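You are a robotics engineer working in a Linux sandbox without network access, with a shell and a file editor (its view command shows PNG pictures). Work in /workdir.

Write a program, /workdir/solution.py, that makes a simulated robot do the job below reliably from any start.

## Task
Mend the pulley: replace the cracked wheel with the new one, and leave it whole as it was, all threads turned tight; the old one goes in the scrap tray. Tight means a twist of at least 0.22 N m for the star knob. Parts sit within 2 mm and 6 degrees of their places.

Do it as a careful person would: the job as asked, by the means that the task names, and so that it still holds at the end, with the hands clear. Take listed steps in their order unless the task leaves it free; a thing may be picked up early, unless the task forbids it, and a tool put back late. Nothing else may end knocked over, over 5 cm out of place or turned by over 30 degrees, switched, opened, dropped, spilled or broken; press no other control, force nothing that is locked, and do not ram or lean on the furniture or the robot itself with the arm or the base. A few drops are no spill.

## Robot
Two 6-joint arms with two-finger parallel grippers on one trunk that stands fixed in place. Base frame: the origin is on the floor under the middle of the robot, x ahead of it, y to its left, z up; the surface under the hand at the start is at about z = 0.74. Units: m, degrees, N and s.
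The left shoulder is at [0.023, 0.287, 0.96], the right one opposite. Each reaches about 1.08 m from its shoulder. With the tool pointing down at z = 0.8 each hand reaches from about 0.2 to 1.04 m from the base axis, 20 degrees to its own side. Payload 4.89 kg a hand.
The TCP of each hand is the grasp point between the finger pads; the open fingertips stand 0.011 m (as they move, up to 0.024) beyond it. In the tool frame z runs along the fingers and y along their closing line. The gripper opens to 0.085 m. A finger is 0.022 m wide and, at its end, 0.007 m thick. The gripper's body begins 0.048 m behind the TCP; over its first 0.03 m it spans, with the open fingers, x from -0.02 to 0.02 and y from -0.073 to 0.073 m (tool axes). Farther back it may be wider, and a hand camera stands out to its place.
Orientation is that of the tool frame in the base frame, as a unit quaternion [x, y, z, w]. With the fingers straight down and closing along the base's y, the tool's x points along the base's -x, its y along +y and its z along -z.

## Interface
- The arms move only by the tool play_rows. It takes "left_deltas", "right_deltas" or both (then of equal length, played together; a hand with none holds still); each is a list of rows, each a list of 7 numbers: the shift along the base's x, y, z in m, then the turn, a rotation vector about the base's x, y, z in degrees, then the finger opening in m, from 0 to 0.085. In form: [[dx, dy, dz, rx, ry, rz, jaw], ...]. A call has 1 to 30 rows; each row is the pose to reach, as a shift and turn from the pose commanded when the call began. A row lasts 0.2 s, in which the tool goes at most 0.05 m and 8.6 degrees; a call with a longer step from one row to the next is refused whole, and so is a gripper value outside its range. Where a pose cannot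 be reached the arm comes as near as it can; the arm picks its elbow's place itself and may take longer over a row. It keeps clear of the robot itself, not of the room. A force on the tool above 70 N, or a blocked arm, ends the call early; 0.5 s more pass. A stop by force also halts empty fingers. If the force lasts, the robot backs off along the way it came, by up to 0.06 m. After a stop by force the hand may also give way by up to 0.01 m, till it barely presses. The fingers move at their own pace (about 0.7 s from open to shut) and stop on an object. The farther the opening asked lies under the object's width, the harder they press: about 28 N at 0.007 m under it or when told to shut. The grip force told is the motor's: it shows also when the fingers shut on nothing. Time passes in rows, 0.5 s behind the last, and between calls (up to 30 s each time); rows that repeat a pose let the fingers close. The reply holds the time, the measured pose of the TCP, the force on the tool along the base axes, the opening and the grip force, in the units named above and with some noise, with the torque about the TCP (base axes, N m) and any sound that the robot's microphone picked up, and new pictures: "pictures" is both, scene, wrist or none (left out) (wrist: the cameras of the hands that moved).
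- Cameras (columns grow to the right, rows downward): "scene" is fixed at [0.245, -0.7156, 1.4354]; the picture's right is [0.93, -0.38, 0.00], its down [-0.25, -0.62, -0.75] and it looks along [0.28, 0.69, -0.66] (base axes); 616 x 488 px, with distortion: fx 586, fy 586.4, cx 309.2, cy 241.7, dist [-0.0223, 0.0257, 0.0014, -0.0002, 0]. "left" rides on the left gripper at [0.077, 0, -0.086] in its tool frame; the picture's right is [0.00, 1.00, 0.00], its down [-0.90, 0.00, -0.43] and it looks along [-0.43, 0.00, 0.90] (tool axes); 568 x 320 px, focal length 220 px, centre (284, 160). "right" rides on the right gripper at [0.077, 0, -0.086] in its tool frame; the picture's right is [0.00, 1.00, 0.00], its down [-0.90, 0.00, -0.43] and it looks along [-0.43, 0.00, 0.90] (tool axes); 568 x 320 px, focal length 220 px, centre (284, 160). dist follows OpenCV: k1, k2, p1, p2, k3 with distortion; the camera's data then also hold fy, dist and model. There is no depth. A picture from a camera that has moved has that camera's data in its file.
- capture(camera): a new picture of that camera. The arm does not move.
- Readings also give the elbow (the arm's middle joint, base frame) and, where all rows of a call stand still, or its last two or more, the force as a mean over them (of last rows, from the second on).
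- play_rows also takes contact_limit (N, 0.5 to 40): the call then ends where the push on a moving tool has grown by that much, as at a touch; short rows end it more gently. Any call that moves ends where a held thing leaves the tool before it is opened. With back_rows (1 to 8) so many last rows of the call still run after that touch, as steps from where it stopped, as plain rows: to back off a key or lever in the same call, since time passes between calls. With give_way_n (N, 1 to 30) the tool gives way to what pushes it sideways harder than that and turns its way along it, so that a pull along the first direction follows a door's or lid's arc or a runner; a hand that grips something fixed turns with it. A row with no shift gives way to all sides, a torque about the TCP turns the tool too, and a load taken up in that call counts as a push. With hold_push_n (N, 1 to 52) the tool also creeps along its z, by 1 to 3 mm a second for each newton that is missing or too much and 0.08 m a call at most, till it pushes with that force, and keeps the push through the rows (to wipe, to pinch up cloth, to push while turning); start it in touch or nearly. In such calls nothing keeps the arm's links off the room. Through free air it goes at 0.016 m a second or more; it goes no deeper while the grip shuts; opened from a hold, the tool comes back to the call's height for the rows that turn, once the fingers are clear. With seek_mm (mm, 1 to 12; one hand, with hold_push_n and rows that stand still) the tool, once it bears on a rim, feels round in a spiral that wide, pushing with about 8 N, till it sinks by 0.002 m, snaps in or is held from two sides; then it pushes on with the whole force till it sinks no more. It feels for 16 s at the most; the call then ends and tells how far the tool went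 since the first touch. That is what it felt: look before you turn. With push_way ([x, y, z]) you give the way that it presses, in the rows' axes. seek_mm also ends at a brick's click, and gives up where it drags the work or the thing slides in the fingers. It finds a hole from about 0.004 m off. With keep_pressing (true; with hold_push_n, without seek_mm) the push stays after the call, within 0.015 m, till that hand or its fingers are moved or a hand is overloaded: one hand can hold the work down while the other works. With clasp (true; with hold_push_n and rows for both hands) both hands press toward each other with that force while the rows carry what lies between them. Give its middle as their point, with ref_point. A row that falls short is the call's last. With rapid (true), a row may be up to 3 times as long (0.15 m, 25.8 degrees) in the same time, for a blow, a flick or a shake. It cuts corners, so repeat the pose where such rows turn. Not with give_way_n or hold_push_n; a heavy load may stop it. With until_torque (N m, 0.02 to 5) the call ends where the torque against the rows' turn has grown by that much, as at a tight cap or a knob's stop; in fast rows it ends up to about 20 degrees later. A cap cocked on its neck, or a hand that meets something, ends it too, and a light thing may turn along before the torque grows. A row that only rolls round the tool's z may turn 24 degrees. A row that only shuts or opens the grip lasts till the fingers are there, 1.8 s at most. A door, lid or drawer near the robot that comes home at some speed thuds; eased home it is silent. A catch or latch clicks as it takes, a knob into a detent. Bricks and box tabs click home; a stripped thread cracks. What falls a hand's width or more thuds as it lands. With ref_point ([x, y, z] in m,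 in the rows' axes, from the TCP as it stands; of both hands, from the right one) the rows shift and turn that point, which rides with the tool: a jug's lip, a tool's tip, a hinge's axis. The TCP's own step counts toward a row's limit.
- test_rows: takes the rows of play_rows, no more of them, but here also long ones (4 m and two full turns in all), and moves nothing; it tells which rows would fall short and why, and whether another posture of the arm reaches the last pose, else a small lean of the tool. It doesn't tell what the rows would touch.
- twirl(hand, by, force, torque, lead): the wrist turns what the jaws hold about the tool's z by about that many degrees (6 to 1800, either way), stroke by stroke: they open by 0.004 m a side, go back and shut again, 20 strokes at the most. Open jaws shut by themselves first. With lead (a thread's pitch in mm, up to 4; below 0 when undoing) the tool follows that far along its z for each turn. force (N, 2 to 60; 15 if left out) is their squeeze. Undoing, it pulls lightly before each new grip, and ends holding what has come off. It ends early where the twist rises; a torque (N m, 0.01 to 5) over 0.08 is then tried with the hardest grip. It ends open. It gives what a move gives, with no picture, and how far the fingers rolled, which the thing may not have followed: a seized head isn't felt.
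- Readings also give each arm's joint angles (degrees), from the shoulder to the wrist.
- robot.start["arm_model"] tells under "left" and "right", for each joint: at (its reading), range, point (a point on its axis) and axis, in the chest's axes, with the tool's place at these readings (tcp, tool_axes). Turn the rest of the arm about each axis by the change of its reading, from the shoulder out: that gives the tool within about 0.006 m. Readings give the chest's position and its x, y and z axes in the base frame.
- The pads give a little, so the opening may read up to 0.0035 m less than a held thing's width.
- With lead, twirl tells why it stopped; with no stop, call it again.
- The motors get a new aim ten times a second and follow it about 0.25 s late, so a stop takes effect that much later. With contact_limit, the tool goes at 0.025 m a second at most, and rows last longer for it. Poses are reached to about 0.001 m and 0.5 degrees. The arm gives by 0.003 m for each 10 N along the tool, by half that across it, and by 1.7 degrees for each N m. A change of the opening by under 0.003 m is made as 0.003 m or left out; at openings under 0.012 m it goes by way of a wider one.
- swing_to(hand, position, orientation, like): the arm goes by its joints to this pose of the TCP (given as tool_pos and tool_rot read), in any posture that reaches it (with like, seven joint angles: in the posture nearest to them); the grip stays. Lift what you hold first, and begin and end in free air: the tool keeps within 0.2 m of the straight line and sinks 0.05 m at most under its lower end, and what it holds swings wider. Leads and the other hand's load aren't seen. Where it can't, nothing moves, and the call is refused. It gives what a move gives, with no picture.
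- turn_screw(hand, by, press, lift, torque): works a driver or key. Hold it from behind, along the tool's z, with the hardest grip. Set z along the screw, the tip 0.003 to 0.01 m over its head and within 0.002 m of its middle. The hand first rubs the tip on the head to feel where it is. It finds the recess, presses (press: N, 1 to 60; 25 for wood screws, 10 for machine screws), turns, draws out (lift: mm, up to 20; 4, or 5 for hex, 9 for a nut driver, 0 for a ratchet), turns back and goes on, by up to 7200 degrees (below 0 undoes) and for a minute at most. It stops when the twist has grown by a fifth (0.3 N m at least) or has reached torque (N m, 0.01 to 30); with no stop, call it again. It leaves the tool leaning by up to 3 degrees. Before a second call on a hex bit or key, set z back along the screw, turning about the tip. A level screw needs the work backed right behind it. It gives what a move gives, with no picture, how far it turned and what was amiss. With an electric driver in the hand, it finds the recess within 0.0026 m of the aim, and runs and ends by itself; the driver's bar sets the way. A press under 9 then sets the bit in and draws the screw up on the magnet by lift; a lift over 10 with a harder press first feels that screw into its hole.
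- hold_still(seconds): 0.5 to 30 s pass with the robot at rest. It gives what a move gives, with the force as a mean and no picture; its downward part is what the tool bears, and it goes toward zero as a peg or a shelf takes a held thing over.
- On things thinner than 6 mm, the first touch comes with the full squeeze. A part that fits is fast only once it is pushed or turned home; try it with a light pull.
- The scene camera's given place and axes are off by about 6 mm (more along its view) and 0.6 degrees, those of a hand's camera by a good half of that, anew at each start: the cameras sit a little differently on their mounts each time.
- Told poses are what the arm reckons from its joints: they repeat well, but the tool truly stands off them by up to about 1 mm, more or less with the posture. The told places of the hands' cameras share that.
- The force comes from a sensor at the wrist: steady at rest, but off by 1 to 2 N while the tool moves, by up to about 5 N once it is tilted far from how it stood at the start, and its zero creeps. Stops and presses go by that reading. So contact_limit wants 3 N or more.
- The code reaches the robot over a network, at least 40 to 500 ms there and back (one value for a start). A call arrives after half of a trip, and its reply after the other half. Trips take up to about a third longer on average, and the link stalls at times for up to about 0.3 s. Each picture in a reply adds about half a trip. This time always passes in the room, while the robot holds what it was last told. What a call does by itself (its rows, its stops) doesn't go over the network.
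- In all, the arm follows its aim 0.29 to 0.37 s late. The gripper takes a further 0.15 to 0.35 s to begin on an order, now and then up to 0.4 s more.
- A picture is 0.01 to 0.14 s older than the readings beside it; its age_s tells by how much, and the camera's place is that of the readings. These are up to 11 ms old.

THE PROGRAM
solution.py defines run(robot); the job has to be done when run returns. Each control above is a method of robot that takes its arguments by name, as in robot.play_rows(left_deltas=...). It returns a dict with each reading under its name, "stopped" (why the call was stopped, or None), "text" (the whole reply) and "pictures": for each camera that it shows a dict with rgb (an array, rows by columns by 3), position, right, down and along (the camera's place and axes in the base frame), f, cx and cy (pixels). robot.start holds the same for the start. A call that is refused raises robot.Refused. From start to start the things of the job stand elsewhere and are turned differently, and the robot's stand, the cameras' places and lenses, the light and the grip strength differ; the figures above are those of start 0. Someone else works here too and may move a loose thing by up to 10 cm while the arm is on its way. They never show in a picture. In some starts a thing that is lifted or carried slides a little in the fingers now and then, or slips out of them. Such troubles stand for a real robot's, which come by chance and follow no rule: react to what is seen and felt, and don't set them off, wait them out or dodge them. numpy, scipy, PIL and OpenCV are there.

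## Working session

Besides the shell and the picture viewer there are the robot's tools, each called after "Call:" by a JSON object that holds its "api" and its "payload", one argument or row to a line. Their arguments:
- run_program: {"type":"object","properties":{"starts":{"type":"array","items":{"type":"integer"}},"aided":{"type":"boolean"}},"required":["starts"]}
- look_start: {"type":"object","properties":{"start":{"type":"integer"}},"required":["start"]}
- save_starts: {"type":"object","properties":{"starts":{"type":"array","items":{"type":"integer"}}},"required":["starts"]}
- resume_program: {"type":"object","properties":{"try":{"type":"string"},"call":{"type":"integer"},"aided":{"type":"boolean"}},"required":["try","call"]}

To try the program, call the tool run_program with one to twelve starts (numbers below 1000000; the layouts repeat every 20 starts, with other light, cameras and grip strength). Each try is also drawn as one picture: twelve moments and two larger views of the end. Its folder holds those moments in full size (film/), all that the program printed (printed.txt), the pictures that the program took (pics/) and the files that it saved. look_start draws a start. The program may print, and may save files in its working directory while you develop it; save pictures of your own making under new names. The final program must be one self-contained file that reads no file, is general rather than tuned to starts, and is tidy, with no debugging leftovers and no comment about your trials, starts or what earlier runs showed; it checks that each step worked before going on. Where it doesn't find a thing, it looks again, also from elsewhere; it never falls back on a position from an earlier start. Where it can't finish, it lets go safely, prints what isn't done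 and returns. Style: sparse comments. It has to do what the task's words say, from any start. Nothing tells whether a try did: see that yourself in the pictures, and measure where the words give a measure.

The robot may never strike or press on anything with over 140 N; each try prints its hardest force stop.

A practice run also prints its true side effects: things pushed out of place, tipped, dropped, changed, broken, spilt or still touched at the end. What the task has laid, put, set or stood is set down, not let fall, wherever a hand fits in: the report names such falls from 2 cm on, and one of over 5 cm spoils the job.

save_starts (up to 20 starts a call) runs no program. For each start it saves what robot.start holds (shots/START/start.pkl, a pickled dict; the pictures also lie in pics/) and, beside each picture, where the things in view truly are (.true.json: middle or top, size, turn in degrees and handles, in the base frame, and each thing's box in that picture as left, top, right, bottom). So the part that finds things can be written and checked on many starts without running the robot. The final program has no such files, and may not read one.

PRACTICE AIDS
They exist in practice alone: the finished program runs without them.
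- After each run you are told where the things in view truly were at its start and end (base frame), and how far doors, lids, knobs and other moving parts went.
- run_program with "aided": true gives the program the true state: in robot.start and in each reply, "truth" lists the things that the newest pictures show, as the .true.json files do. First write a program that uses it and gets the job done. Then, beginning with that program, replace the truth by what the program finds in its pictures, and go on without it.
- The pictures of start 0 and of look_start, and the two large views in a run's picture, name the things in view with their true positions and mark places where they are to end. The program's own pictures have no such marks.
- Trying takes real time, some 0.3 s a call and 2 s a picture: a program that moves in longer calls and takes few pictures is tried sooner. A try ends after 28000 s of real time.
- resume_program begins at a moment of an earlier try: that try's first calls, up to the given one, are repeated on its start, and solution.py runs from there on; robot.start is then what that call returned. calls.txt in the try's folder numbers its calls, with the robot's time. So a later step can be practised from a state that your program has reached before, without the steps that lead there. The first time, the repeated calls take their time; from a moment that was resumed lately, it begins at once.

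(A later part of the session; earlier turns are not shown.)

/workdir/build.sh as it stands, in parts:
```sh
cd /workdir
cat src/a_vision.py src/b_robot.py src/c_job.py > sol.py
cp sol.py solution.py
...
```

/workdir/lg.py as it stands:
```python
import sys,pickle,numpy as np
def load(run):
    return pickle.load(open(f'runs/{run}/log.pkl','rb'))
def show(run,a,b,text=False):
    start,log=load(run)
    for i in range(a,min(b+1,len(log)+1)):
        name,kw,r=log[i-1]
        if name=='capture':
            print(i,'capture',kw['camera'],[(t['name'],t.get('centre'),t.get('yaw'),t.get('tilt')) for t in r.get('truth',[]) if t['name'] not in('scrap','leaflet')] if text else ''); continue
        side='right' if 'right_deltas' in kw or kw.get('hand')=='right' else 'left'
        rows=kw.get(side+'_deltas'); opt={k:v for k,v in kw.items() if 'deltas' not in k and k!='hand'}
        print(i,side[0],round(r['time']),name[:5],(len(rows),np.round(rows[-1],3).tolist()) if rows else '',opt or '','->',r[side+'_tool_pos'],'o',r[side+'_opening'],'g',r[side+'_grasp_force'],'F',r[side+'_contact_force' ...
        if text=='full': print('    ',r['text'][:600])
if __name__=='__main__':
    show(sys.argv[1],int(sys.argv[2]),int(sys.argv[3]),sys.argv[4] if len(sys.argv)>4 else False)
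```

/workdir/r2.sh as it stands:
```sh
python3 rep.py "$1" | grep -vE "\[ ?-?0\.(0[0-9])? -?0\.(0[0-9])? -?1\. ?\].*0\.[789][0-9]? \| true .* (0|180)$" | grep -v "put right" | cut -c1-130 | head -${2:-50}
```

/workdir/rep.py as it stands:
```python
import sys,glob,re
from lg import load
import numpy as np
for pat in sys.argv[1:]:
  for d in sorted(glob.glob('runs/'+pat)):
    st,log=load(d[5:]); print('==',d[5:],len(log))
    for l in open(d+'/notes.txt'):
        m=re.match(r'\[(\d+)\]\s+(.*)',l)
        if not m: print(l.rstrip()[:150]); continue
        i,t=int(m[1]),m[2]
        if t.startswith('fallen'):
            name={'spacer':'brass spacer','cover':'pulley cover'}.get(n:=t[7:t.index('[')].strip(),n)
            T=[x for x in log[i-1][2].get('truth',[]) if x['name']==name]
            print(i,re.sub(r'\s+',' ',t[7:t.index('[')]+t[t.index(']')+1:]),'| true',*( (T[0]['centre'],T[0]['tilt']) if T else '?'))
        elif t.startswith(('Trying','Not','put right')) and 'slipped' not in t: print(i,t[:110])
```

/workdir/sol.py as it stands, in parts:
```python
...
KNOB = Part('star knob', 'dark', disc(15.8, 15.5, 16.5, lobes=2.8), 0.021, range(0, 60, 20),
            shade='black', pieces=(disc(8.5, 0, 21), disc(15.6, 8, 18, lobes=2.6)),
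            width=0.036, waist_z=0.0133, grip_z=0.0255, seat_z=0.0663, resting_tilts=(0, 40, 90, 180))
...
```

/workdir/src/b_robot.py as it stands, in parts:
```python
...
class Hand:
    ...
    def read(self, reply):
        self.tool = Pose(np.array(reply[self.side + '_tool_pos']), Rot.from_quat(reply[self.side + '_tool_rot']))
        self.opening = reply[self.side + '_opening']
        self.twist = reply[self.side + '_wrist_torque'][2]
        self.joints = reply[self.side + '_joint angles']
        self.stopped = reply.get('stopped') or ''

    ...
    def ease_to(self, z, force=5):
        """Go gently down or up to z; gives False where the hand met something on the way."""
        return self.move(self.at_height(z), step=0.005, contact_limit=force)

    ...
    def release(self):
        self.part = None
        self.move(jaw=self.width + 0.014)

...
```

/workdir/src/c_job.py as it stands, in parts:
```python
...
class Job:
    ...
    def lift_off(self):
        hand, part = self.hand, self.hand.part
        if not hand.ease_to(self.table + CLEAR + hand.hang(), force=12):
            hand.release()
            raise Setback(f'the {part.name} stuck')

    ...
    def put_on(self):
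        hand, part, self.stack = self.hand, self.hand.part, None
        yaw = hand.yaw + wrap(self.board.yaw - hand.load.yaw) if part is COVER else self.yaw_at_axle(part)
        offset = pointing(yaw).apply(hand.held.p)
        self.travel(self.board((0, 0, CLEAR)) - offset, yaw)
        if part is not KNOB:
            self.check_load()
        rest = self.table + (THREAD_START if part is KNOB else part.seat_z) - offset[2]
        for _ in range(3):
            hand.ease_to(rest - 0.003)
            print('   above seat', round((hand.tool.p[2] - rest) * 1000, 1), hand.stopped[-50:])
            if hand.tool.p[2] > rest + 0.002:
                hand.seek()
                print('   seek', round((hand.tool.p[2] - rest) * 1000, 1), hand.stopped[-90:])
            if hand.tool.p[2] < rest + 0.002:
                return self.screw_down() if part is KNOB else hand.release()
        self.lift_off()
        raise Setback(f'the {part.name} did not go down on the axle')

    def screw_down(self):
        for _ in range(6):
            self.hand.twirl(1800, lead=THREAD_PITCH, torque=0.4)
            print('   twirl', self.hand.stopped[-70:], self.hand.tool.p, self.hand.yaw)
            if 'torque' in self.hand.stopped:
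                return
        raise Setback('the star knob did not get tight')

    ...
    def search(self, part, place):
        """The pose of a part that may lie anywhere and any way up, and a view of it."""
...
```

Call:
{"api": "run_program", "payload": {
  "starts": [0,3,5,7,9,12,14,16,17,19],
  "aided": true
}}

```text
start 0: the program ran to its end; ended at 1022 s after 330 calls; force stops 0; side effects: none; picture: runs/028_start0/film.png
truly, at the start (base frame, m): new wheel middle [0.515, 0.157, 0.748], turned 61.0 degrees; pulley cover middle [0.636, -0.011, 0.798], turned -90.0 degrees; star knob middle [0.636, 0.01, 0.817], turned -90.0 degrees; cracked wheel middle [0.636, 0.01, 0.774], turned -90.0 degrees; scrap top [0.556, -0.292, 0.744], turned -69.0 degrees; scrap tray middle [0.556, -0.292, 0.755], turned -69.0 degrees; leaflet middle [0.837, 0.041, 0.873], turned -92.0 degrees
truly, at the end (base frame, m): new wheel middle [0.636, 0.01, 0.774], turned 170.0 degrees; pulley cover middle [0.636, -0.011, 0.798], turned -90.0 degrees; star knob middle [0.636, 0.01, 0.817], turned 112.0 degrees; cracked wheel middle [0.556, -0.292, 0.752], turned -158.0 degrees; scrap top [0.556, -0.292, 0.744], turned -69.0 degrees
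[330] The pulley is mended and the cracked wheel is in the scrap tray.

start 3: the program ran to its end; ended at 868 s after 235 calls; force stops 0; side effects: none; picture: runs/028_start3/film.png
truly, at the start (base frame, m): new wheel middle [0.749, 0.369, 0.748], turned -141.0 degrees; pulley cover middle [0.786, 0.089, 0.798], turned -90.0 degrees; star knob middle [0.786, 0.11, 0.817], turned -90.0 degrees; cracked wheel middle [0.786, 0.11, 0.774], turned -90.0 degrees; scrap top [0.754, -0.118, 0.744], turned -97.0 degrees; scrap tray middle [0.754, -0.118, 0.755], turned -97.0 degrees
truly, at the end (base frame, m): new wheel middle [0.786, 0.11, 0.774], turned -51.0 degrees; pulley cover middle [0.786, 0.089, 0.798], turned -90.0 degrees; star knob middle [0.786, 0.11, 0.817], turned -112.0 degrees; cracked wheel middle [0.753, -0.119, 0.752], turned 174.0 degrees; scrap top [0.754, -0.118, 0.744], turned -97.0 degrees
[235] The pulley is mended and the cracked wheel is in the scrap tray.

start 5: the program ran to its end; ended at 956 s after 318 calls; force stops 0; side effects: none; picture: runs/028_start5/film.png
truly, at the start (base frame, m): new wheel middle [0.844, 0.174, 0.748], turned 17.0 degrees; pulley cover middle [0.786, 0.039, 0.798], turned -90.0 degrees; star knob middle [0.786, 0.06, 0.817], turned -90.0 degrees; cracked wheel middle [0.786, 0.06, 0.774], turned -90.0 degrees; scrap top [0.88, -0.219, 0.744], turned -110.0 degrees; scrap tray middle [0.88, -0.219, 0.755], turned -110.0 degrees
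truly, at the end (base frame, m): new wheel middle [0.786, 0.06, 0.774], turned 103.0 degrees; pulley cover middle [0.786, 0.039, 0.798], turned -90.0 degrees; star knob middle [0.786, 0.06, 0.817], turned -22.0 degrees; cracked wheel middle [0.88, -0.22, 0.752], turned 161.0 degrees; scrap top [0.88, -0.219, 0.744], turned -110.0 degrees
[318] The pulley is mended and the cracked wheel is in the scrap tray.

start 7: the program ran to its end; ended at 959 s after 304 calls; force stops 0; side effects: none; picture: runs/028_start7/film.png
truly, at the start (base frame, m): new wheel middle [0.614, 0.194, 0.748], turned -78.0 degrees; pulley cover middle [0.686, 0.039, 0.798], turned -90.0 degrees; star knob middle [0.686, 0.06, 0.817], turned -90.0 degrees; cracked wheel middle [0.686, 0.06, 0.774], turned -90.0 degrees; scrap top [0.621, -0.165, 0.744], turned -92.0 degrees; scrap tray middle [0.621, -0.165, 0.755], turned -92.0 degrees
truly, at the end (base frame, m): new wheel middle [0.686, 0.059, 0.774], turned 12.0 degrees; pulley cover middle [0.686, 0.04, 0.798], turned -90.0 degrees; star knob middle [0.686, 0.06, 0.817], turned -113.0 degrees; cracked wheel middle [0.621, -0.165, 0.752], turned 178.0 degrees; scrap top [0.621, -0.165, 0.744], turned -92.0 degrees
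[89] Trying again: the fingers missed the spacer
[304] The pulley is mended and the cracked wheel is in the scrap tray.

start 9: the program ran to its end; ended at 914 s after 251 calls; force stops 0; side effects: none; picture: runs/028_start9/film.png
truly, at the start (base frame, m): new wheel middle [0.716, 0.03, 0.748], turned -153.0 degrees; pulley cover middle [0.636, 0.039, 0.798], turned -90.0 degrees; star knob middle [0.636, 0.06, 0.817], turned -90.0 degrees; cracked wheel middle [0.636, 0.06, 0.774], turned -90.0 degrees; scrap top [0.527, -0.223, 0.744], turned -76.0 degrees; scrap tray middle [0.527, -0.223, 0.755], turned -76.0 degrees
truly, at the end (base frame, m): new wheel middle [0.636, 0.06, 0.774], turned -63.0 degrees; pulley cover middle [0.636, 0.039, 0.798], turned -90.0 degrees; star knob middle [0.636, 0.06, 0.817], turned -100.0 degrees; cracked wheel middle [0.527, -0.223, 0.752], turned -47.0 degrees; scrap top [0.527, -0.223, 0.744], turned -76.0 degrees
[251] The pulley is mended and the cracked wheel is in the scrap tray.

start 12: the program ran to its end; ended at 884 s after 285 calls; force stops 0; side effects: none; picture: runs/028_start12/film.png
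truly, at the start (base frame, m): new wheel middle [0.721, 0.093, 0.748], turned -165.0 degrees; pulley cover middle [0.636, 0.089, 0.798], turned -90.0 degrees; star knob middle [0.636, 0.11, 0.817], turned -90.0 degrees; cracked wheel middle [0.636, 0.11, 0.774], turned -90.0 degrees; scrap top [0.705, -0.131, 0.744], turned -55.0 degrees; scrap tray middle [0.705, -0.131, 0.755], turned -55.0 degrees
truly, at the end (base frame, m): new wheel middle [0.636, 0.11, 0.774], turned -56.0 degrees; pulley cover middle [0.636, 0.089, 0.798], turned -90.0 degrees; star knob middle [0.636, 0.11, 0.817], turned -120.0 degrees; cracked wheel middle [0.705, -0.132, 0.752], turned -148.0 degrees; scrap top [0.705, -0.131, 0.744], turned -55.0 degrees
[71] Trying again: the fingers missed the cover
[285] The pulley is mended and the cracked wheel is in the scrap tray.

start 14: the program ran to its end; ended at 991 s after 304 calls; force stops 0; side effects: none; picture: runs/028_start14/film.png
truly, at the start (base frame, m): new wheel middle [0.678, 0.338, 0.748], turned -140.0 degrees; pulley cover middle [0.786, 0.089, 0.798], turned -90.0 degrees; star knob middle [0.786, 0.11, 0.817], turned -90.0 degrees; cracked wheel middle [0.786, 0.11, 0.774], turned -90.0 degrees; scrap top [0.732, -0.196, 0.744], turned -67.0 degrees; scrap tray middle [0.732, -0.196, 0.755], turned -67.0 degrees
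truly, at the end (base frame, m): new wheel middle [0.786, 0.11, 0.774], turned 124.0 degrees; pulley cover middle [0.786, 0.089, 0.798], turned -90.0 degrees; star knob middle [0.786, 0.11, 0.817], turned 81.0 degrees; cracked wheel middle [0.732, -0.196, 0.752], turned -156.0 degrees; scrap top [0.732, -0.196, 0.744], turned -67.0 degrees
[304] The pulley is mended and the cracked wheel is in the scrap tray.

start 16: the program ran to its end; ended at 1285 s after 428 calls; force stops 0; side effects: none; picture: runs/028_start16/film.png
truly, at the start (base frame, m): new wheel middle [0.795, 0.345, 0.748], turned -98.0 degrees; pulley cover middle [0.736, 0.089, 0.798], turned -90.0 degrees; star knob middle [0.736, 0.11, 0.817], turned -90.0 degrees; cracked wheel middle [0.736, 0.11, 0.774], turned -90.0 degrees; scrap top [0.703, -0.157, 0.744], turned -107.0 degrees; scrap tray middle [0.703, -0.157, 0.755], turned -107.0 degrees
truly, at the end (base frame, m): new wheel middle [0.736, 0.109, 0.774], turned -12.0 degrees; pulley cover middle [0.736, 0.09, 0.798], turned -90.0 degrees; star knob middle [0.736, 0.11, 0.817], turned 54.0 degrees; cracked wheel middle [0.702, -0.157, 0.752], turned 169.0 degrees; scrap top [0.703, -0.157, 0.744], turned -107.0 degrees
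[248] Trying again: the cover slid in the fingers
[346] Trying again: the star knob stuck
[382] Trying again: the star knob stuck
[428] The pulley is mended and the cracked wheel is in the scrap tray.

start 17: the program ran to its end; ended at 1052 s after 304 calls; force stops 0; side effects: none; picture: runs/028_start17/film.png
truly, at the start (base frame, m): new wheel middle [0.672, 0.188, 0.748], turned 70.0 degrees; pulley cover middle [0.686, 0.039, 0.798], turned -90.0 degrees; star knob middle [0.686, 0.06, 0.817], turned -90.0 degrees; cracked wheel middle [0.686, 0.06, 0.774], turned -90.0 degrees; scrap top [0.705, -0.226, 0.744], turned -69.0 degrees; scrap tray middle [0.705, -0.226, 0.755], turned -69.0 degrees
truly, at the end (base frame, m): new wheel middle [0.686, 0.06, 0.774], turned 160.0 degrees; pulley cover middle [0.687, 0.039, 0.798], turned -90.0 degrees; star knob middle [0.686, 0.06, 0.817], turned -117.0 degrees; cracked wheel middle [0.705, -0.225, 0.752], turned -158.0 degrees; scrap top [0.705, -0.226, 0.744], turned -69.0 degrees
[304] The pulley is mended and the cracked wheel is in the scrap tray.

start 19: the program ran to its end; ended at 1214 s after 388 calls; force stops 0; side effects: none; picture: runs/028_start19/film.png
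truly, at the start (base frame, m): new wheel middle [0.563, 0.205, 0.748], turned 136.0 degrees; pulley cover middle [0.636, -0.061, 0.798], turned -90.0 degrees; star knob middle [0.636, -0.04, 0.817], turned -90.0 degrees; cracked wheel middle [0.636, -0.04, 0.774], turned -90.0 degrees; scrap top [0.564, -0.328, 0.744], turned -108.0 degrees; scrap tray middle [0.564, -0.328, 0.755], turned -108.0 degrees
truly, at the end (base frame, m): new wheel middle [0.636, -0.04, 0.774], turned -134.0 degrees; pulley cover middle [0.636, -0.061, 0.798], turned -90.0 degrees; star knob middle [0.636, -0.04, 0.817], turned 10.0 degrees; cracked wheel middle [0.566, -0.328, 0.752], turned 163.0 degrees; scrap top [0.564, -0.328, 0.744], turned -108.0 degrees
[388] The pulley is mended and the cracked wheel is in the scrap tray.
```

```bash
cd /workdir; grep -H "tight\|twirl the" runs/028*/notes.txt | cut -c10-140; sed -n '/\[300\]/,$p' runs/028_start16/notes.txt | head -0; awk -F'[][]' '$2>285' runs/028_start16/notes.txt | cut -c1-170; python3 lg.py 028_start16 325 350 t | cut -c1-260
```

```text
start0/notes.txt:[310]    twirl the twist at the wrist rose to the torque asked for [0.636  0.0097 0.8348] -16.206586268454927
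start0/notes.txt:[320]    tight [0.4  0.34 0.29] -9.137678607314122
start0/notes.txt:[323]    tight [0.27 0.15 0.44] -18.137678607314122
start0/notes.txt:[326]    tight [0.6  0.71 0.64] -27.137678607314122
start12/notes.txt:[267]    twirl the twist at the wrist rose to the torque asked for [0.6368 0.1104 0.8342] -29.795847994633412
start12/notes.txt:[277]    tight [0.46 0.34 0.29] -9.087515129964597
start12/notes.txt:[280]    tight [0.4  0.58 0.39] -18.087515129964597
start14/notes.txt:[290]    twirl the twist at the wrist rose to the torque asked for [0.7861 0.1095 0.8344] -20.148821276848345
start14/notes.txt:[300]    tight [0.51 0.45 0.37] -9.018485597297436
start16/notes.txt:[414]    twirl the twist at the wrist rose to the torque asked for [0.7358 0.1098 0.8349] -19.222399859489382
start16/notes.txt:[424]    tight [0.46 0.41 0.35] -9.167888809884378
start17/notes.txt:[287]    twirl the twist at the wrist rose to the torque asked for [0.6862 0.0601 0.8338] -22.486569804483906
start17/notes.txt:[297]    tight [0.28 0.26 0.44] -9.02064553940516
start17/notes.txt:[300]    tight [0.39 0.46 0.57] -18.02064553940516
start19/notes.txt:[374]    twirl the twist at the wrist rose to the torque asked for [ 0.6366 -0.0407  0.834 ] -27.18632241870834
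start19/notes.txt:[384]    tight [0.55 0.68 0.55] -9.017312534750818
start3/notes.txt:[221]    twirl the twist at the wrist rose to the torque asked for [0.786  0.1101 0.8334] -31.575143654137015
start3/notes.txt:[231]    tight [0.49 0.49 0.47] -9.129038057216682
start5/notes.txt:[301]    twirl the twist at the wrist rose to the torque asked for [0.7856 0.0588 0.8333] -29.323627982265396
start5/notes.txt:[314]    tight [0.49 0.28 0.55] -9.183239104578659
start7/notes.txt:[290]    twirl the twist at the wrist rose to the torque asked for [0.686  0.0602 0.8342] -28.23371297618436
start7/notes.txt:[300]    tight [0.36 0.51 0.51] -9.149571831984993
start9/notes.txt:[231]    twirl the twist at the wrist rose to the torque asked for [0.6365 0.0596 0.8307] -17.132889968039027
start9/notes.txt:[241]    tight [0.44 0.39 0.3 ] -9.164675942590009
start9/notes.txt:[244]    tight [0.22 0.14 0.46] -18.16467594259001
start9/notes.txt:[247]    tight [0.58 0.5  0.72] -27.16467594259001
[294]    fallen cover [0.637 0.136 0.739] [0.6403 0.1358 0.7485] [0. 0. 1.] -15 0.98
[297]    see cover [0.6407 0.1359 0.7395] -16 1.0 1.0
[300]    near cover [0.6409 0.1361 0.7395] -16.5 1.0 yaw -16.42747914943513
[304] stack 50.0
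[308]    see cover [0.6408 0.1358 0.7395] -16 1.0 1.0
[311]    near cover [0.6409 0.1359 0.7395] -16.5 1.0 yaw -16.36118022737206
[318]    in hand cover [-0.1 -0.1  0. ] 0.4 0.98 0.0
[319]    above seat -0.1 es on the row's line, as far along as the tool got
[323] stack 66.5
[326]    cover [ 0.2 -0.1 -0. ] 0.4 1.0
[329]    see star knob [0.5152 0.1627 0.7395] 16 0.97 1.0
[332]    near star knob [0.5153 0.1626 0.7395] 16.2 0.99 yaw 0.0
[339]    above seat 2.9 es on the row's line, as far along as the tool got
[340]    seek 2.9 ank and bears again, or is held from two sides; the commanded pose is now the measured one
[341]    above seat 2.9 es on the row's line, as far along as the tool got
[342]    seek 2.8 ank and bears again, or is held from two sides; the commanded pose is now the measured one
[343]    above seat 2.8 es on the row's line, as far along as the tool got
[344]    seek 2.8 ank and bears again, or is held from two sides; the commanded pose is now the measured one
[346] Trying again: the star knob stuck
[349] stack 95.0
[361]    set down star knob [0.62  0.03  0.739] 0.7
[365]    see star knob [0.6197 0.0301 0.7395] 16 1.0 1.0
[368]    near star knob [0.62   0.0301 0.7395] 16.2 1.0 yaw 0.0
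[375]    above seat 2.2 es on the row's line, as far along as the tool got
[376]    seek 2.2 ank and bears again, or is held from two sides; the commanded pose is now the measured one
[377]    above seat 2.2 es on the row's line, as far along as the tool got
[378]    seek 2.2 ank and bears again, or is held from two sides; the commanded pose is now the measured one
[379]    above seat 2.2 es on the row's line, as far along as the tool got
[380]    seek 2.2 ank and bears again, or is held from two sides; the commanded pose is now the measured one
[382] Trying again: the star knob stuck
[385] stack 95.4
[397]    set down star knob [0.62  0.03  0.739] 0.3
[401]    see star knob [0.6191 0.0307 0.7395] 52 0.99 1.0
[404]    near star knob [0.6197 0.0307 0.7395] 52.0 1.0 yaw 0.0
[411]    above seat 0.1 es on the row's line, as far along as the tool got
[412]    twirl  [0.7357 0.1094 0.837 ] -168.97800224013068
[413]    twirl  [0.7356 0.1097 0.8353] -168.06290850052096
[414]    twirl the twist at the wrist rose to the torque asked for [0.7358 0.1098 0.8349] -19.222399859489382
[417] stack 87.6
[424]    tight [0.46 0.41 0.35] -9.167888809884378
[428] The pulley is mended and the cracked wheel is in the scrap tray.
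325 l 841 play_ (13, [0.0, -0.02, 0.029, -0.063, 0.064, -89.844, 0.085])  -> [0.7349, 0.0899, 0.8895] o 0.0848 g 0.0 F [0.4, 0.1, 0.2] 
326 capture left [('new wheel', [0.736, 0.109, 0.774], -12.0, 0), ('pulley cover', [0.736, 0.09, 0.799], -90.0, 0), ('star knob', [0.516, 0.162, 0.75], 46.0, 0), ('cracked wheel', [0.702, -0.157, 0.752], 169.0, 0), ('scrap tray', [0.703, -0.157, 0.755], -107.0
327 l 844 play_ (7, [-0.23, 0.0, 0.0, 0.0, 0.0, 0.0, 0.085])  -> [0.5049, 0.0899, 0.8896] o 0.0848 g 0.1 F [0.9, -0.3, -0.1] 
328 l 845 play_ (3, [0.0, 0.073, -0.02, 0.0, 0.0, 0.168, 0.085])  -> [0.5053, 0.1627, 0.8695] o 0.0848 g 0.1 F [0.6, -0.6, 0.2] 
329 capture left [('new wheel', [0.736, 0.109, 0.774], -12.0, 0), ('pulley cover', [0.736, 0.09, 0.799], -90.0, 0), ('star knob', [0.516, 0.162, 0.75], 46.0, 0), ('cracked wheel', [0.702, -0.157, 0.752], 169.0, 0), ('scrap tray', [0.703, -0.157, 0.755], -107.0
330 l 847 play_ (2, [0.01, 0.0, -0.009, 0.0, 0.0, 0.0, 0.056])  -> [0.5154, 0.163, 0.8608] o 0.0561 g 0.1 F [0.3, 0.2, 0.3] 
331 l 851 play_ (14, [0.0, 0.0, -0.06, 0.0, 0.0, 0.0, 0.056]) {'contact_limit': 8} -> [0.5157, 0.1629, 0.8006] o 0.0561 g 0.1 F [0.5, -0.3, 0.6] 
332 capture left [('new wheel', [0.736, 0.109, 0.774], -12.0, 0), ('pulley cover', [0.736, 0.09, 0.799], -90.0, 0), ('star knob', [0.516, 0.162, 0.75], 46.0, 0), ('cracked wheel', [0.702, -0.157, 0.752], 169.0, 0), ('scrap tray', [0.703, -0.157, 0.755], -107.0
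333 l 852 play_ (2, [0.0, -0.0, 0.0, 0.0, 0.0, 0.0, 0.056])  -> [0.5152, 0.1621, 0.7997] o 0.0561 g 0.1 F [0.5, 0.0, 0.4] 
334 l 855 play_ (8, [0.0, 0.0, -0.035, 0.0, 0.0, 0.0, 0.056]) {'contact_limit': 5} -> [0.5151, 0.1623, 0.7651] o 0.0561 g 0.1 F [0.3, 0.1, 0.4] 
335 l 856 play_ (2, [0.0, 0.0, 0.0, 0.0, 0.0, 0.0, 0.0])  -> [0.5151, 0.1623, 0.765] o 0.0349 g 34.9 F [0.2, 0.1, 0.5] 
336 l 858 play_ (6, [0.0, 0.0, 0.097, 0.0, 0.0, 0.0, 0.0])  -> [0.5152, 0.1622, 0.8621] o 0.0349 g 34.7 F [0.5, -0.2, -0.6] 
337 l 860 play_ (4, [0.0, -0.053, 0.0, 0.0, 0.0, -0.168, 0.0])  -> [0.5153, 0.1095, 0.8623] o 0.0349 g 34.3 F [0.4, 0.8, -0.3] 
338 l 863 play_ (12, [0.22, 0.0, 0.0, 0.0, 0.0, 0.0, 0.0])  -> [0.735, 0.1099, 0.8618] o 0.0349 g 35.0 F [0.2, -0.1, -0.2] 
339 l 865 play_ (7, [0.0, 0.0, -0.026, 0.0, 0.0, 0.0, 0.0]) {'contact_limit': 5} -> [0.735, 0.1093, 0.8419] o 0.0349 g 34.9 F [1.2, -0.6, 1.4] stopped in row 7 (left hand): the force on the tool changed by as much as was asked; the commanded pose now li
340 l 870 play_ (3, [0.0, 0.0, 0.0, 0.0, 0.0, 0.0, 0.0]) {'hold_push_n': 6, 'seek_mm': 3} -> [0.7349, 0.1093, 0.8419] o 0.0349 g 34.7 F [0.5, 0.4, 1.4] stopped in row 3 (left hand): it sank and bears again, or is held from two sides; the commanded pose is now 
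341 l 871 play_ (3, [0.0, 0.0, -0.006, 0.001, 0.0, 0.0, 0.0]) {'contact_limit': 5} -> [0.7349, 0.1093, 0.8419] o 0.0349 g 35.3 F [1.4, -0.3, 1.1] stopped in row 3 (left hand): the force on the tool changed by as much as was asked; the commanded pose now li
342 l 876 play_ (3, [0.0, 0.0, 0.0, 0.0, 0.0, 0.0, 0.0]) {'hold_push_n': 6, 'seek_mm': 3} -> [0.7349, 0.1093, 0.8418] o 0.0349 g 34.5 F [2.1, -0.2, 0.9] stopped in row 3 (left hand): it sank and bears again, or is held from two sides; the commanded pose is now
343 l 877 play_ (3, [0.0, 0.0, -0.006, 0.0, 0.0, -0.0, 0.0]) {'contact_limit': 5} -> [0.7349, 0.1093, 0.8418] o 0.0349 g 34.9 F [1.1, -0.2, 1.8] stopped in row 3 (left hand): the force on the tool changed by as much as was asked; the commanded pose now li
344 l 881 play_ (3, [0.0, 0.0, 0.0, 0.0, 0.0, 0.0, 0.0]) {'hold_push_n': 6, 'seek_mm': 3} -> [0.7348, 0.1093, 0.8418] o 0.0349 g 35.0 F [2.2, -0.7, 0.8] stopped in row 3 (left hand): it sank and bears again, or is held from two sides; the commanded pose is now
345 l 882 play_ (6, [0.0, 0.0, 0.02, 0.0, 0.0, 0.0, 0.0]) {'contact_limit': 12} -> [0.7349, 0.1093, 0.8418] o 0.0349 g 35.2 F [-0.6, -0.6, 0.2] stopped in row 3 (left hand): the force on the tool changed by as much as was asked; the commanded pose now li
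346 l 884 play_ (2, [0.0, 0.0, 0.0, 0.0, 0.0, -0.0, 0.049])  -> [0.7349, 0.1093, 0.8418] o 0.0487 g 0.0 F [0.4, -0.3, 0.5] 
347 l 886 play_ (2, [0.0, 0.0, 0.019, 0.0, 0.0, 0.0, 0.049])  -> [0.7346, 0.1095, 0.861] o 0.0487 g 0.1 F [0.7, -0.2, 0.0] 
348 l 889 play_ (13, [0.0, 0.001, 0.003, -0.269, 0.27, 89.832, 0.016])  -> [0.735, 0.1101, 0.8638] o 0.016 g 0.1 F [0.6, -0.2, -0.1] 
349 l 890 play_ (18, [0.0, 0.0, -0.08, 0.0, 0.0, 0.0, 0.016]) {'contact_limit': 4} -> [0.7355, 0.1102, 0.8585] o 0.016 g 0.2 F [0.1, 0.1, 1.7] stopped in row 3 (left hand): the force on the tool changed by as much as was asked; the commanded pose now li
350 l 892 play_ (4, [-0.09, 0.0, 0.002, 0.001, 0.243, 0.0, 0.016])  -> [0.6449, 0.1104, 0.8607] o 0.016 g 0.1 F [0.5, -0.1, 0.2] 
```

```bash
cd /workdir; python3 - <<'E'
from lg import *
import glob,re
st,log=load('028_start16')
for i in range(329,428):
    name,kw,r=log[i-1]
    k=[(x['centre'],x['yaw'],x['tilt']) for x in r.get('truth',[]) if 'knob' in x['name']]
    if name!='play_rows' or i in(335,339,346,349,371,375,382,407,411): print(i,name,r.get('left_tool_pos'),r.get('left_opening'),k if name=='capture' else '', (r.get('stopped') or '')[:60])
A=[]
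for d in sorted(glob.glob('runs/0[12]*/notes.txt')):
    L=open(d).read().splitlines()
    for j,l in enumerate(L):
        if 'twirl' in l and j and ('above seat' in L[j-1] or 'seek' in L[j-1]):
            A.append(float(re.search(r'(?:seat|seek) (\S+)',L[j-1])[1]))
print(sorted(A))
E
```

```text
329 capture None None [([0.516, 0.162, 0.75], 46.0, 0)] 
332 capture None None [([0.516, 0.162, 0.75], 46.0, 0)] 
335 play_rows [0.5151, 0.1623, 0.765] 0.0349  
339 play_rows [0.735, 0.1093, 0.8419] 0.0349  stopped in row 7 (left hand): the force on the tool changed 
346 play_rows [0.7349, 0.1093, 0.8418] 0.0487  
349 play_rows [0.7355, 0.1102, 0.8585] 0.016  stopped in row 3 (left hand): the force on the tool changed 
352 capture None None [([0.736, 0.11, 0.824], 44.0, 0)] 
356 twirl [0.7355, 0.1093, 0.8441] 0.0349  it has come off its thread and is still held
365 capture None None [([0.621, 0.03, 0.75], 46.0, 0)] 
368 capture None None [([0.621, 0.03, 0.75], 46.0, 0)] 
371 play_rows [0.6197, 0.0301, 0.7649] 0.0349  
375 play_rows [0.7356, 0.1095, 0.8411] 0.0349  stopped in row 7 (left hand): the force on the tool changed 
382 play_rows [0.7357, 0.1096, 0.8411] 0.0487  
388 capture None None [([0.736, 0.11, 0.824], 45.0, 0)] 
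392 twirl [0.736, 0.1095, 0.8443] 0.0357  it has come off its thread and is still held
401 capture None None [([0.62, 0.03, 0.75], 82.0, 0)] 
404 capture None None [([0.62, 0.03, 0.75], 82.0, 0)] 
407 play_rows [0.6199, 0.0303, 0.7653] 0.0357  
411 play_rows [0.7356, 0.1096, 0.8394] 0.0357  stopped in row 7 (left hand): the force on the tool changed 
412 twirl [0.7357, 0.1094, 0.837] 0.0531  
413 twirl [0.7356, 0.1097, 0.8353] 0.0525  
414 twirl [0.7358, 0.1098, 0.8349] 0.0531  the twist at the wrist rose to the torque asked for
[-3.1, -2.2, -0.5, -0.4, -0.4, -0.4, -0.4, -0.3, -0.3, -0.3, -0.3, -0.3, -0.3, -0.3, -0.2, -0.2, -0.2, -0.2, -0.2, -0.2, -0.2, -0.2, -0.1, -0.1, -0.1, -0.1, -0.1, -0.1, -0.1, -0.1, 0.0, 0.0, 0.0, -0.0, -0.0, 0.0, -0.0, 0.0, -0.0, -0.0, -0.0, 0.0, 0.0, 0.0, -0.0, 0.1, 0.1, 0.1, 0.1, 0.1, 0.1, 0.1, 0.1, 0.1, 0.1, 0.1, 0.2, 0.2, 0.3, 0.4, 0.4]
```

```bash
cd /workdir; python3 - <<'E'
p='src/c_job.py'; s=open(p).read()
s=s.replace("""                return self.screw_down() if part is KNOB else hand.release()
        self.lift_off()
""","""                return self.screw_down() if part is KNOB else hand.release()
        # A knob that resists a light pull has caught the thread, though it slid in the fingers.
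        if part is KNOB and not hand.ease_to(hand.tool.p[2] + 0.008, force=8):
            return self.screw_down()
        self.lift_off()
""")
open(p,'w').write(s)
E
awk -F'[][]' '$2>50 && $2<125' runs/028_start7/notes.txt | cut -c1-150; echo; awk -F'[][]' '$2>40 && $2<105' runs/028_start12/notes.txt | cut -c1-150; sh r2.sh '028*' | cut -c1-140 | head -120
```

```text
[53]    set down cover [0.572 0.101 0.74 ] -0.2
[58] stack 49.6
[71] Try drop
[72] Trying again: the spacer slipped out of the fingers
[81]    fallen spacer [0.551 0.099 0.74 ] [0.55   0.0979 0.7524] [-0.38 -0.91  0.17] -22 0.6
[83]    put right 70 80 0 68.0 [0.467 0.16  0.74 ]
[89] Trying again: the fingers missed the spacer
[99]    fallen spacer [0.538 0.099 0.74 ] [0.5375 0.0989 0.7484] [0.43 0.25 0.87] -4 0.76
[101]    put right 30 -30 0 -29.999999999999993 [0.467 0.16  0.74 ]
[111]    set down spacer [0.467 0.16  0.74 ] 7.1
[122]    fallen spacer [0.469 0.167 0.74 ] [0.4689 0.1682 0.7424] [-0. -0.  1.] -170 0.81
[124]    see spacer [0.4695 0.1677 0.7404] 0 1.0 1.0

[41] stack 66.3
[52] Try drop
[53] Trying again: the cover slipped out of the fingers
[63]    fallen cover [0.539 0.131 0.741] [0.5363 0.1322 0.7542] [-0.13  0.    0.99] 48 0.96
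[66]    put right 0 7 0 7.495265197606604 [0.417 0.16  0.741]
[71] Trying again: the fingers missed the cover
[83]    fallen cover [0.495 0.175 0.741] [0.4685 0.2038 0.7497] [0. 0. 1.] 45 0.98
[85]    see cover [0.4687 0.2034 0.7407] 45 1.0 1.0
[88]    near cover [0.4686 0.2032 0.7407] 45.7 1.0 yaw 60.0
[92] stack 49.5
[103] Try drop
[104] Trying again: the spacer slipped out of the fingers
== 028_start0 330
265 star knob [0.4769 0.1434 0.7543] [ 0.09 -1. 0. ] 5 0.83 | true [0.477, 0.147, 0.757] 90
284 star knob [0.4862 0.1636 0.75 ] [ 0.14 -0.07 0.99] 167 0.9 | true [0.486, 0.163, 0.75] 0
== 028_start12 285
63 cover [0.5363 0.1322 0.7542] [-0.13 0. 0.99] 48 0.96 | true [0.55, 0.118, 0.755] 8
71 Trying again: the fingers missed the cover
== 028_start14 304
167 new wheel [0.6792 0.0801 0.7511] [ 0.09 -0.11 0.99] 59 0.92 | true [0.679, 0.08, 0.753] 168
== 028_start16 428
91 star knob [0.5125 0.1453 0.7545] [-0. -1. 0.] 0 0.87 | true [0.513, 0.149, 0.758] 90
248 Trying again: the cover slid in the fingers
346 Trying again: the star knob stuck
382 Trying again: the star knob stuck
== 028_start17 304
== 028_start19 388
110 star knob [0.4202 0.1446 0.7555] [-0. -1. 0.] 0 0.87 | true [0.42, 0.148, 0.758] 90
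170 star knob [0.4182 0.1427 0.7555] [-0.09 -1. 0. ] -5 0.88 | true [0.419, 0.147, 0.758] 90
== 028_start3 235
== 028_start5 318
== 028_start7 304
81 spacer [0.55 0.0979 0.7524] [-0.38 -0.91 0.17] -22 0.6 | true [0.55, 0.098, 0.755] 33
89 Trying again: the fingers missed the spacer
99 spacer [0.5375 0.0989 0.7484] [0.43 0.25 0.87] -4 0.76 | true [0.538, 0.098, 0.748] 26
203 spacer [0.4689 0.1765 0.7504] [0. 1. 0.] 0 0.66 | true [0.469, 0.175, 0.751] 90
== 028_start9 251
```

```bash
cd /workdir; cp -r src src_dbg; sed -n 140,448p src/a_vision.py
```

```text
        self.size = np.array(self.rgb.shape[1::-1])
        self.hidden = np.zeros(self.rgb.shape[:2], np.float32)

        smooth = cv2.GaussianBlur(self.rgb, (0, 0), 0.7) + 6
        log = np.log(smooth)
        green = log[..., 1] - (log[..., 0] + log[..., 2]) / 2
        warm = log[..., 0] - log[..., 2]
        light = log.mean(axis=2)
        mat = (green > 0.12) & (green < 0.32) & (np.abs(warm) < 0.25) & (light > 3.9)
        if mat.mean() > 0.03:
            green += 0.2 - np.median(green[mat])
            warm -= np.median(warm[mat])
            light -= np.median(light[mat])
        else:
            light -= np.log(110)
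        r, g, b = np.moveaxis(smooth / smooth.mean(axis=2, keepdims=True), 2, 0)
        self.features = np.dstack([np.log(smooth.mean(axis=2)), 3 * (g - (r + b) / 2), r - b])
        tint = cv2.GaussianBlur(warm, (0, 0), 0.8)
        plain = ramp(np.abs(warm), 0.35, 0.2)
        grey = ramp(green, 0.13, 0.07) * plain
        self.mask = {
            'table': ramp(green, 0.07, 0.13) * plain * ramp(light, -1.25, -1.0),
            'white': grey * ramp(light, -0.35, -0.05),
            'ivory': grey * ramp(light, -0.35, -0.05) * ramp(tint, 0.025, 0.055),
            'dark': grey * ramp(light, -0.3, -0.55),
            'black': np.maximum(grey * ramp(light, -0.3, -0.55), ramp(light, -0.75, -0.95) * ramp(np.abs(warm), 0.25, 0.15)),
            'olive': ramp(warm, 0.25, 0.45) * ramp(green, 0.11, 0.135) * ramp(warm, 1.1, 0.9),
            'blue': ramp(warm, -0.3, -0.55),
            'wood': ramp(warm, 0.25, 0.45) * ramp(green, -0.2, -0.1),
            'brass': ramp(warm, 0.75, 1.05) * ramp(green, 0.0, 0.12),
            'red': ramp(warm, 0.3, 0.5) * ramp(green, -0.1, -0.25),
        }

    def mounted(self, mount):
        return self.told * Pose(mount[:3], Rot.from_rotvec(mount[3:]))

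    def project(self, points, camera=None):
        q = (camera or self.camera).inv()(np.reshape(points, (-1, 3)))
        xy = q[:, :2] / np.maximum(q[:, 2:], 0.01)
        r2 = np.minimum((xy ** 2).sum(axis=1, keepdims=True), 1)
        uv = xy * (1 + self.k[0] * r2 + self.k[1] * r2 ** 2) * self.focal + self.centre
        return uv.reshape(*np.shape(points)[:-1], 2)

    def on_plane(self, uv, z):
        xy = (np.reshape(uv, (-1, 2)) - self.centre) / self.focal
        rays = self.camera.R.apply(np.c_[xy, np.ones(len(xy))])
        return self.camera.p + rays * ((z - self.camera.p[2]) / np.minimum(rays[:, 2:], -0.01))

    def shows(self, uv):
        inside = ((uv > 1) & (uv < self.size - 2)).all(axis=-1)
        return inside & (sample(self.hidden, np.atleast_2d(uv)[None] if uv.ndim < 3 else uv)
                         .reshape(inside.shape) < 0.5)

    def silhouette(self, *pieces):
        mask = np.zeros(self.rgb.shape[:2], np.uint8)
        for points in pieces:
            corners = (np.clip(self.project(points), -2000, 2000) * 8).round().astype(np.int32)
            cv2.fillConvexPoly(mask, cv2.convexHull(corners), 1, shift=3)
        return mask

    def hide(self, points):
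        self.hidden = np.maximum(self.hidden, self.silhouette(points))


def grid(centre, z, half, step):
    g = np.arange(-round(half / step), round(half / step) + 1) * step
    x, y = np.meshgrid(centre[0] + g, centre[1] + g, indexing='ij')
    return np.dstack([x, y, np.full(x.shape, z)])


def outline_samples(view, part, pose, count=72):
    """Points of the part on its outline as the view has it, and the outline's outward normals."""
    uv = view.project(pose(part.outline))
    order = cv2.convexHull(uv.astype(np.float32), returnPoints=False).ravel()
    order = np.r_[order, order[0]]
    sides = np.diff(uv[order], axis=0)
    lengths = np.linalg.norm(sides, axis=1) + 1e-9
    ends = np.r_[0, np.cumsum(lengths)]
    at = (np.arange(count) + 0.5) / count * ends[-1]
    i = np.searchsorted(ends, at) - 1
    t = ((at - ends[i]) / lengths[i])[:, None]
    points = part.outline[order[i]] * (1 - t) + part.outline[order[i + 1]] * t
    normals = sides[i][:, ::-1] * [1, -1] / lengths[i][:, None]
    return points, normals


def find_edges(view, part, pose, reach):
    """Where the part's colour ends along each normal of its outline."""
    points, normals = outline_samples(view, part, pose)
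    uv = view.project(pose(points))
    steps = np.arange(-reach - 2, reach + 2.25, 0.5)
    lines = uv[:, None] + normals[:, None] * steps[None, :, None]
    like = sample(view.mask[part.colour], lines)
    profile = sample(view.features, lines, cv2.INTER_CUBIC)
    slope = np.linalg.norm(profile[:, 5:-3] - profile[:, 3:-5], axis=2)
    score = slope * np.maximum(like[:, :-8] - like[:, 8:], 0)
    row, best = np.arange(len(uv)), score.argmax(axis=1)
    found = (like[row, best] - like[row, best + 8] > 0.3) & (slope[row, best] > 0.04)
    near = np.clip(best[:, None] + np.arange(-3, 4), 0, slope.shape[1] - 1)
    weight = slope[row[:, None], near] ** 4 + 1e-12
    offset = (steps[4:-4][near] * weight).sum(axis=1) / weight.sum(axis=1)
    shown = view.shows(uv) & view.shows(uv + 2 * normals)
    use = found & shown
    return points[use], normals[use], (uv + normals * offset[:, None])[use], shown.sum()


def fit(views, part, guess, shift=(20, 20, 0.01), tilt=(0.01, 0.01, 30), frame=None, reaches=(8, 5, 3, 2, 2)):
    """Fit the part's outline to the pictures; shift (mm) and tilt (degrees) say how far off
    the guess may be along the frame's axes. Gives the pose and the share of the outline found."""
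    frame = frame or Rot.identity()
    scale = np.r_[np.array(shift) * MM, np.radians(tilt)]

    def posed(x):
        step = x * scale
        return Pose(guess.p + frame.apply(step[:3]), Rot.from_rotvec(frame.apply(step[3:])) * guess.R)

    def misses(x):
        pose = posed(x)
        return np.concatenate([((view.project(pose(points)) - target) * normals).sum(axis=1)
                               for view, (points, normals, target, _) in zip(views, edges)])

    x = np.zeros(6)
    for reach in reaches:
        edges = [find_edges(view, part, posed(x), reach) for view in views]
        if sum(len(e[0]) for e in edges) < 8:
            return guess, 0.0
        for _ in range(3):
            miss = misses(x)
            slope = np.array([(misses(x + d * 1e-3) - miss) / 1e-3 for d in np.eye(6)]).T
            weight = 1 / (1 + (miss / (0.25 * reach)) ** 2) / 0.7 ** 2
            x = x - np.linalg.solve(slope.T * weight @ slope + np.eye(6), slope.T @ (weight * miss) + x)
    shown = max(sum(e[3] for e in edges), 24 * len(views))
    return posed(x), (np.abs(misses(x)) < 1.2).sum() / shown


def tip_length(opening):
    """How far the fingertips stand beyond the TCP."""
    return np.interp(opening, [0.022, 0.036, 0.056, 0.070, 0.085], [0.0240, 0.0229, 0.0198, 0.0161, 0.0109])


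def hide_fingers(view, tool, opening):
    half, tip = opening / 2, tip_length(opening)
    for side in (-1, 1):
        pad = [(0.0125, half - 0.001, tip + 0.001), (0.0125, half + 0.009, tip + 0.001),
               (0.0125, half - 0.001, tip - 0.040), (0.0125, half + 0.016, tip - 0.040)]
        link = [(0.016, half, tip - 0.036), (0.021, half + 0.026, tip - 0.036),
                (0.021, 0.012, -0.07), (0.021, 0.078, -0.05), (0.021, 0.078, -0.07)]
        for shape in (pad, link):
            view.hide(tool([[s * x, side * y, z] for x, y, z in shape for s in (-1, 1)]))
    view.hidden[-25:] = 1


def footprint(points, step, margin, half):
    """The points' outline from above, widened by margin, as a mask round the origin."""
    n = round(half / step)
    cells = cv2.convexHull((points[:, 1::-1] / step * 16 + 16 * n).round().astype(np.int32))
    mask = cv2.fillConvexPoly(np.zeros((2 * n + 1,) * 2, np.uint8), cells, 1, shift=4)
    return (cv2.distanceTransform(1 - mask, cv2.DIST_L2, 5) * step <= margin).astype(np.float32)


def candidates(view, part, centre, half, fallen=False):
    """Patches of the part's colour and shape near centre, as poses, the likeliest first.
    Bare table round a patch counts for it, but less so for a part that fell."""
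    colour, least, tidiness = (part.shade, 0.12, 0.05) if fallen else (part.colour, 0.25, 0.3)
    size = np.linalg.norm(part.outline[:, :2], axis=1).max()
    step = float(np.clip(size / 12, 0.0015, 0.004))
    places = grid(centre, centre[2] + 0.6 * part.height, half + size + 0.02, step)
    uv = view.project(places)
    shown = view.shows(uv).astype(np.float32)
    like = sample(view.mask[colour], uv) * shown
    clutter = sample(1 - view.mask['table'], uv) * shown
    best, best_yaw = np.zeros(shown.shape), np.zeros(shown.shape)

    def mean(image, kernel):
        seen = np.maximum(cv2.filter2D(shown, -1, kernel), 0.7 * kernel.sum())
        return cv2.filter2D(image, -1, kernel) / seen

    for yaw in part.yaws:
        body, near, far = (footprint(turn(yaw).apply(part.outline), step, m, size + 0.016)
                           for m in (0, 0.004, 0.014))
        score = mean(like, body) - mean(like, far - near) - tidiness * mean(clutter, far - near)
        best_yaw[score > best] = yaw
        best = np.maximum(best, score)
    span = np.ones((2 * int(0.5 * size / step) + 1,) * 2, np.uint8)
    peaks = np.argwhere((best >= cv2.dilate(best, span)) & (best > least))
    peaks = sorted(map(tuple, peaks), key=lambda ij: -best[ij])[:8]
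    return [pose_at(*places[ij][:2], centre[2], best_yaw[ij]) for ij in peaks]


def share_around(view, part, pose, colour):
    """How much of what borders on the part has this colour."""
    outside = 1 - view.silhouette(*map(pose, part.pieces or [part.outline]))
    distance = cv2.distanceTransform(outside, cv2.DIST_L2, 3)
    border = (distance > 3) & (distance < 7) & (view.hidden < 0.5)
    return view.mask[colour][border].sum() / max(border.sum(), 150)


def fit_lying(view, part, guess):
    turns = {KNOB: KNOB.yaws, TRAY: (0, 90)}.get(part, (0,))
    spin = 30 if len(part.yaws) > 1 else 0.01
    return max((fit([view], part, guess * pose_at(0, 0, 0, yaw), tilt=(0.01, 0.01, spin)) for yaw in turns),
               key=lambda result: result[1])


def climb(score, pose, pivot, sizes):
    """Shift the pose and turn it about the pivot for as long as the score grows."""
    best = score(pose)
    for size in sizes:
        moves = np.r_[np.eye(6), -np.eye(6)] * size * np.repeat([MM, np.radians(5)], 3)
        last = -np.inf
        while best > last:
            last = best
            for move in moves:
                R = Rot.from_rotvec(move[3:]) * pose.R
                trial = Pose(pose(pivot) + move[:3] - R.apply(pivot), R)
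                if (value := score(trial)) > best:
                    best, pose = value, trial
    return best, pose


def fit_fallen(views, part, hint):
    """The pose of a part that may lie any way up near the hint, which is on the table,
    and how well its silhouette agrees with its shade in the views."""
    body = part.body[::4]
    middle = (body.min(axis=0) + body.max(axis=0)) / 2
    size = np.linalg.norm(body - middle, axis=1).max()
    masks = [binary_fill_holes(view.mask[part.shade] > 0.5) * (1 - view.hidden) for view in views]
    places = np.vstack([grid(hint, hint[2] + z, 0.045, 0.003) for z in np.arange(0.004, 0.095, 0.004)])
    votes = sum(np.sqrt(sample(cv2.GaussianBlur(mask, (0, 0), 400 * size), view.project(places)))
                for view, mask in zip(views, masks))
    centre = places.reshape(-1, 3)[votes.argmax()]
    ball = centre + 1.8 * size * Rot.create_group('I').apply(UP)
    totals = [cv2.sumElems(mask * view.silhouette(ball))[0] for view, mask in zip(views, masks)]

    def score(pose):
        shares = []
        for view, mask, total in zip(views, masks, totals):
            shape = view.silhouette(*(pose(piece[::2]) for piece in part.pieces))
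            area = cv2.countNonZero(shape)
            both, unseen = (area * cv2.mean(image, shape)[0] for image in (mask, view.hidden))
            shares.append(both / max(area - unseen + total - both, 0.5 * area, 1))
        gap = pose(body)[:, 2].min() - hint[2]
        unsupported = np.interp(gap, [-0.02, -0.001, 0.001, 0.008], [0.4, 0, 0, 0.03])
        unstable = 0.002 * min(15, *(abs(pose.tilt - tilt) for tilt in part.resting_tilts))
        return np.mean(shares) - unsupported - unstable

    turns = [Rot.from_euler('ZYZ', (heading, tilt, spin - heading), degrees=True)
             for tilt in range(0, 181, 30) for heading in range(0, 360 if tilt % 180 else 1, 30)
             for spin in range(0, part.yaws.stop, 30)]
    starts = sorted((Pose(centre - R.apply(middle), R) for R in turns), key=score, reverse=True)
    rough = sorted((climb(score, pose, middle, (4, 2)) for pose in starts[:12]), key=lambda entry: -entry[0])
    quality, pose = max((climb(score, pose, middle, (2, 1, 0.5)) for _, pose in rough[:4]), key=lambda entry: entry[0])

    over = pose.tilt > 90 and part is not COVER
    if part is KNOB and abs(pose.axis[2]) < 0.5:
        over = False
    elif part is KNOB:
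        # The brass insert shows only in the knob's foot.
        brass = np.mean([cv2.mean(view.mask['brass'], view.silhouette(pose(body)))[0] for view in views])
        over = (brass > 0.01) != (pose.tilt > 90)
    if over:
        pose = pose * Pose(2 * part.waist_z * UP, Rot.from_euler('x', 180, degrees=True))
    return pose, quality


def find_screw(view, place, search):
    """The pixel of the grey screw head nearest to place on the wooden board, or None."""
    step, n = 0.0003, 23
    places = grid(place, place[2], search + n * step, step)
    uv = view.project(places)
    rgb = sample(view.rgb, uv, cv2.INTER_CUBIC) + 5
    greyness = (rgb[..., 2] - rgb[..., 0]) / (rgb[..., 2] + rgb[..., 0])
    radius = np.linalg.norm(grid((0, 0), 0, n * step, step), axis=2)
    disc = 1 / (1 + np.exp((radius - 0.0038) / 0.0005))
    match = cv2.matchTemplate(greyness, disc.astype(np.float32), cv2.TM_CCOEFF_NORMED)
    i, j = np.unravel_index(match.argmax(), match.shape)
    if match[i, j] < 0.8 or not (0 < i < len(match) - 1 and 0 < j < len(match) - 1):
        return None
    if not view.shows(uv[i:i + 2 * n + 1, j:j + 2 * n + 1]).all():
        return None
    shift = [(a - c) / (a - 2 * b + c) / 2 for a, b, c in (match[i - 1:i + 2, j], match[i, j - 1:j + 2])]
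    return view.project(places[i + n, j + n] + np.r_[shift, 0] * step)


def adjust(views, board, mount, z_error, search):
    """Solve for the camera's place on its mount and the board's pose from the screws in the pictures.
    Gives both and the number of sightings that agree with them."""
    seen = []
    for view in views:
        view.camera = view.mounted(mount)
        for screw in SCREWS:
            uv = find_screw(view, board(screw), search)
            if uv is not None:
                seen.append((view, screw, uv))
    if len(seen) < 3:
        return board, mount, 0
    scale = np.r_[[0.005] * 3, [0.008] * 3, 0.03, 0.03, z_error, 10]

    def solved(x):
        x = x * scale
        return pose_at(*(board.p + x[6:9]), board.yaw + x[9]), x[:6]

    def misses(x):
        pose, trial = solved(x)
        return np.array([view.project(pose(screw), view.mounted(trial)) - uv for view, screw, uv in seen])

    x = np.r_[mount / scale[:6], np.zeros(4)]
    x = least_squares(lambda x: np.r_[misses(x).ravel() / 0.3, x], x, loss='soft_l1', f_scale=2).x
    return *solved(x), int((np.linalg.norm(misses(x), axis=1) < 0.8).sum())
```

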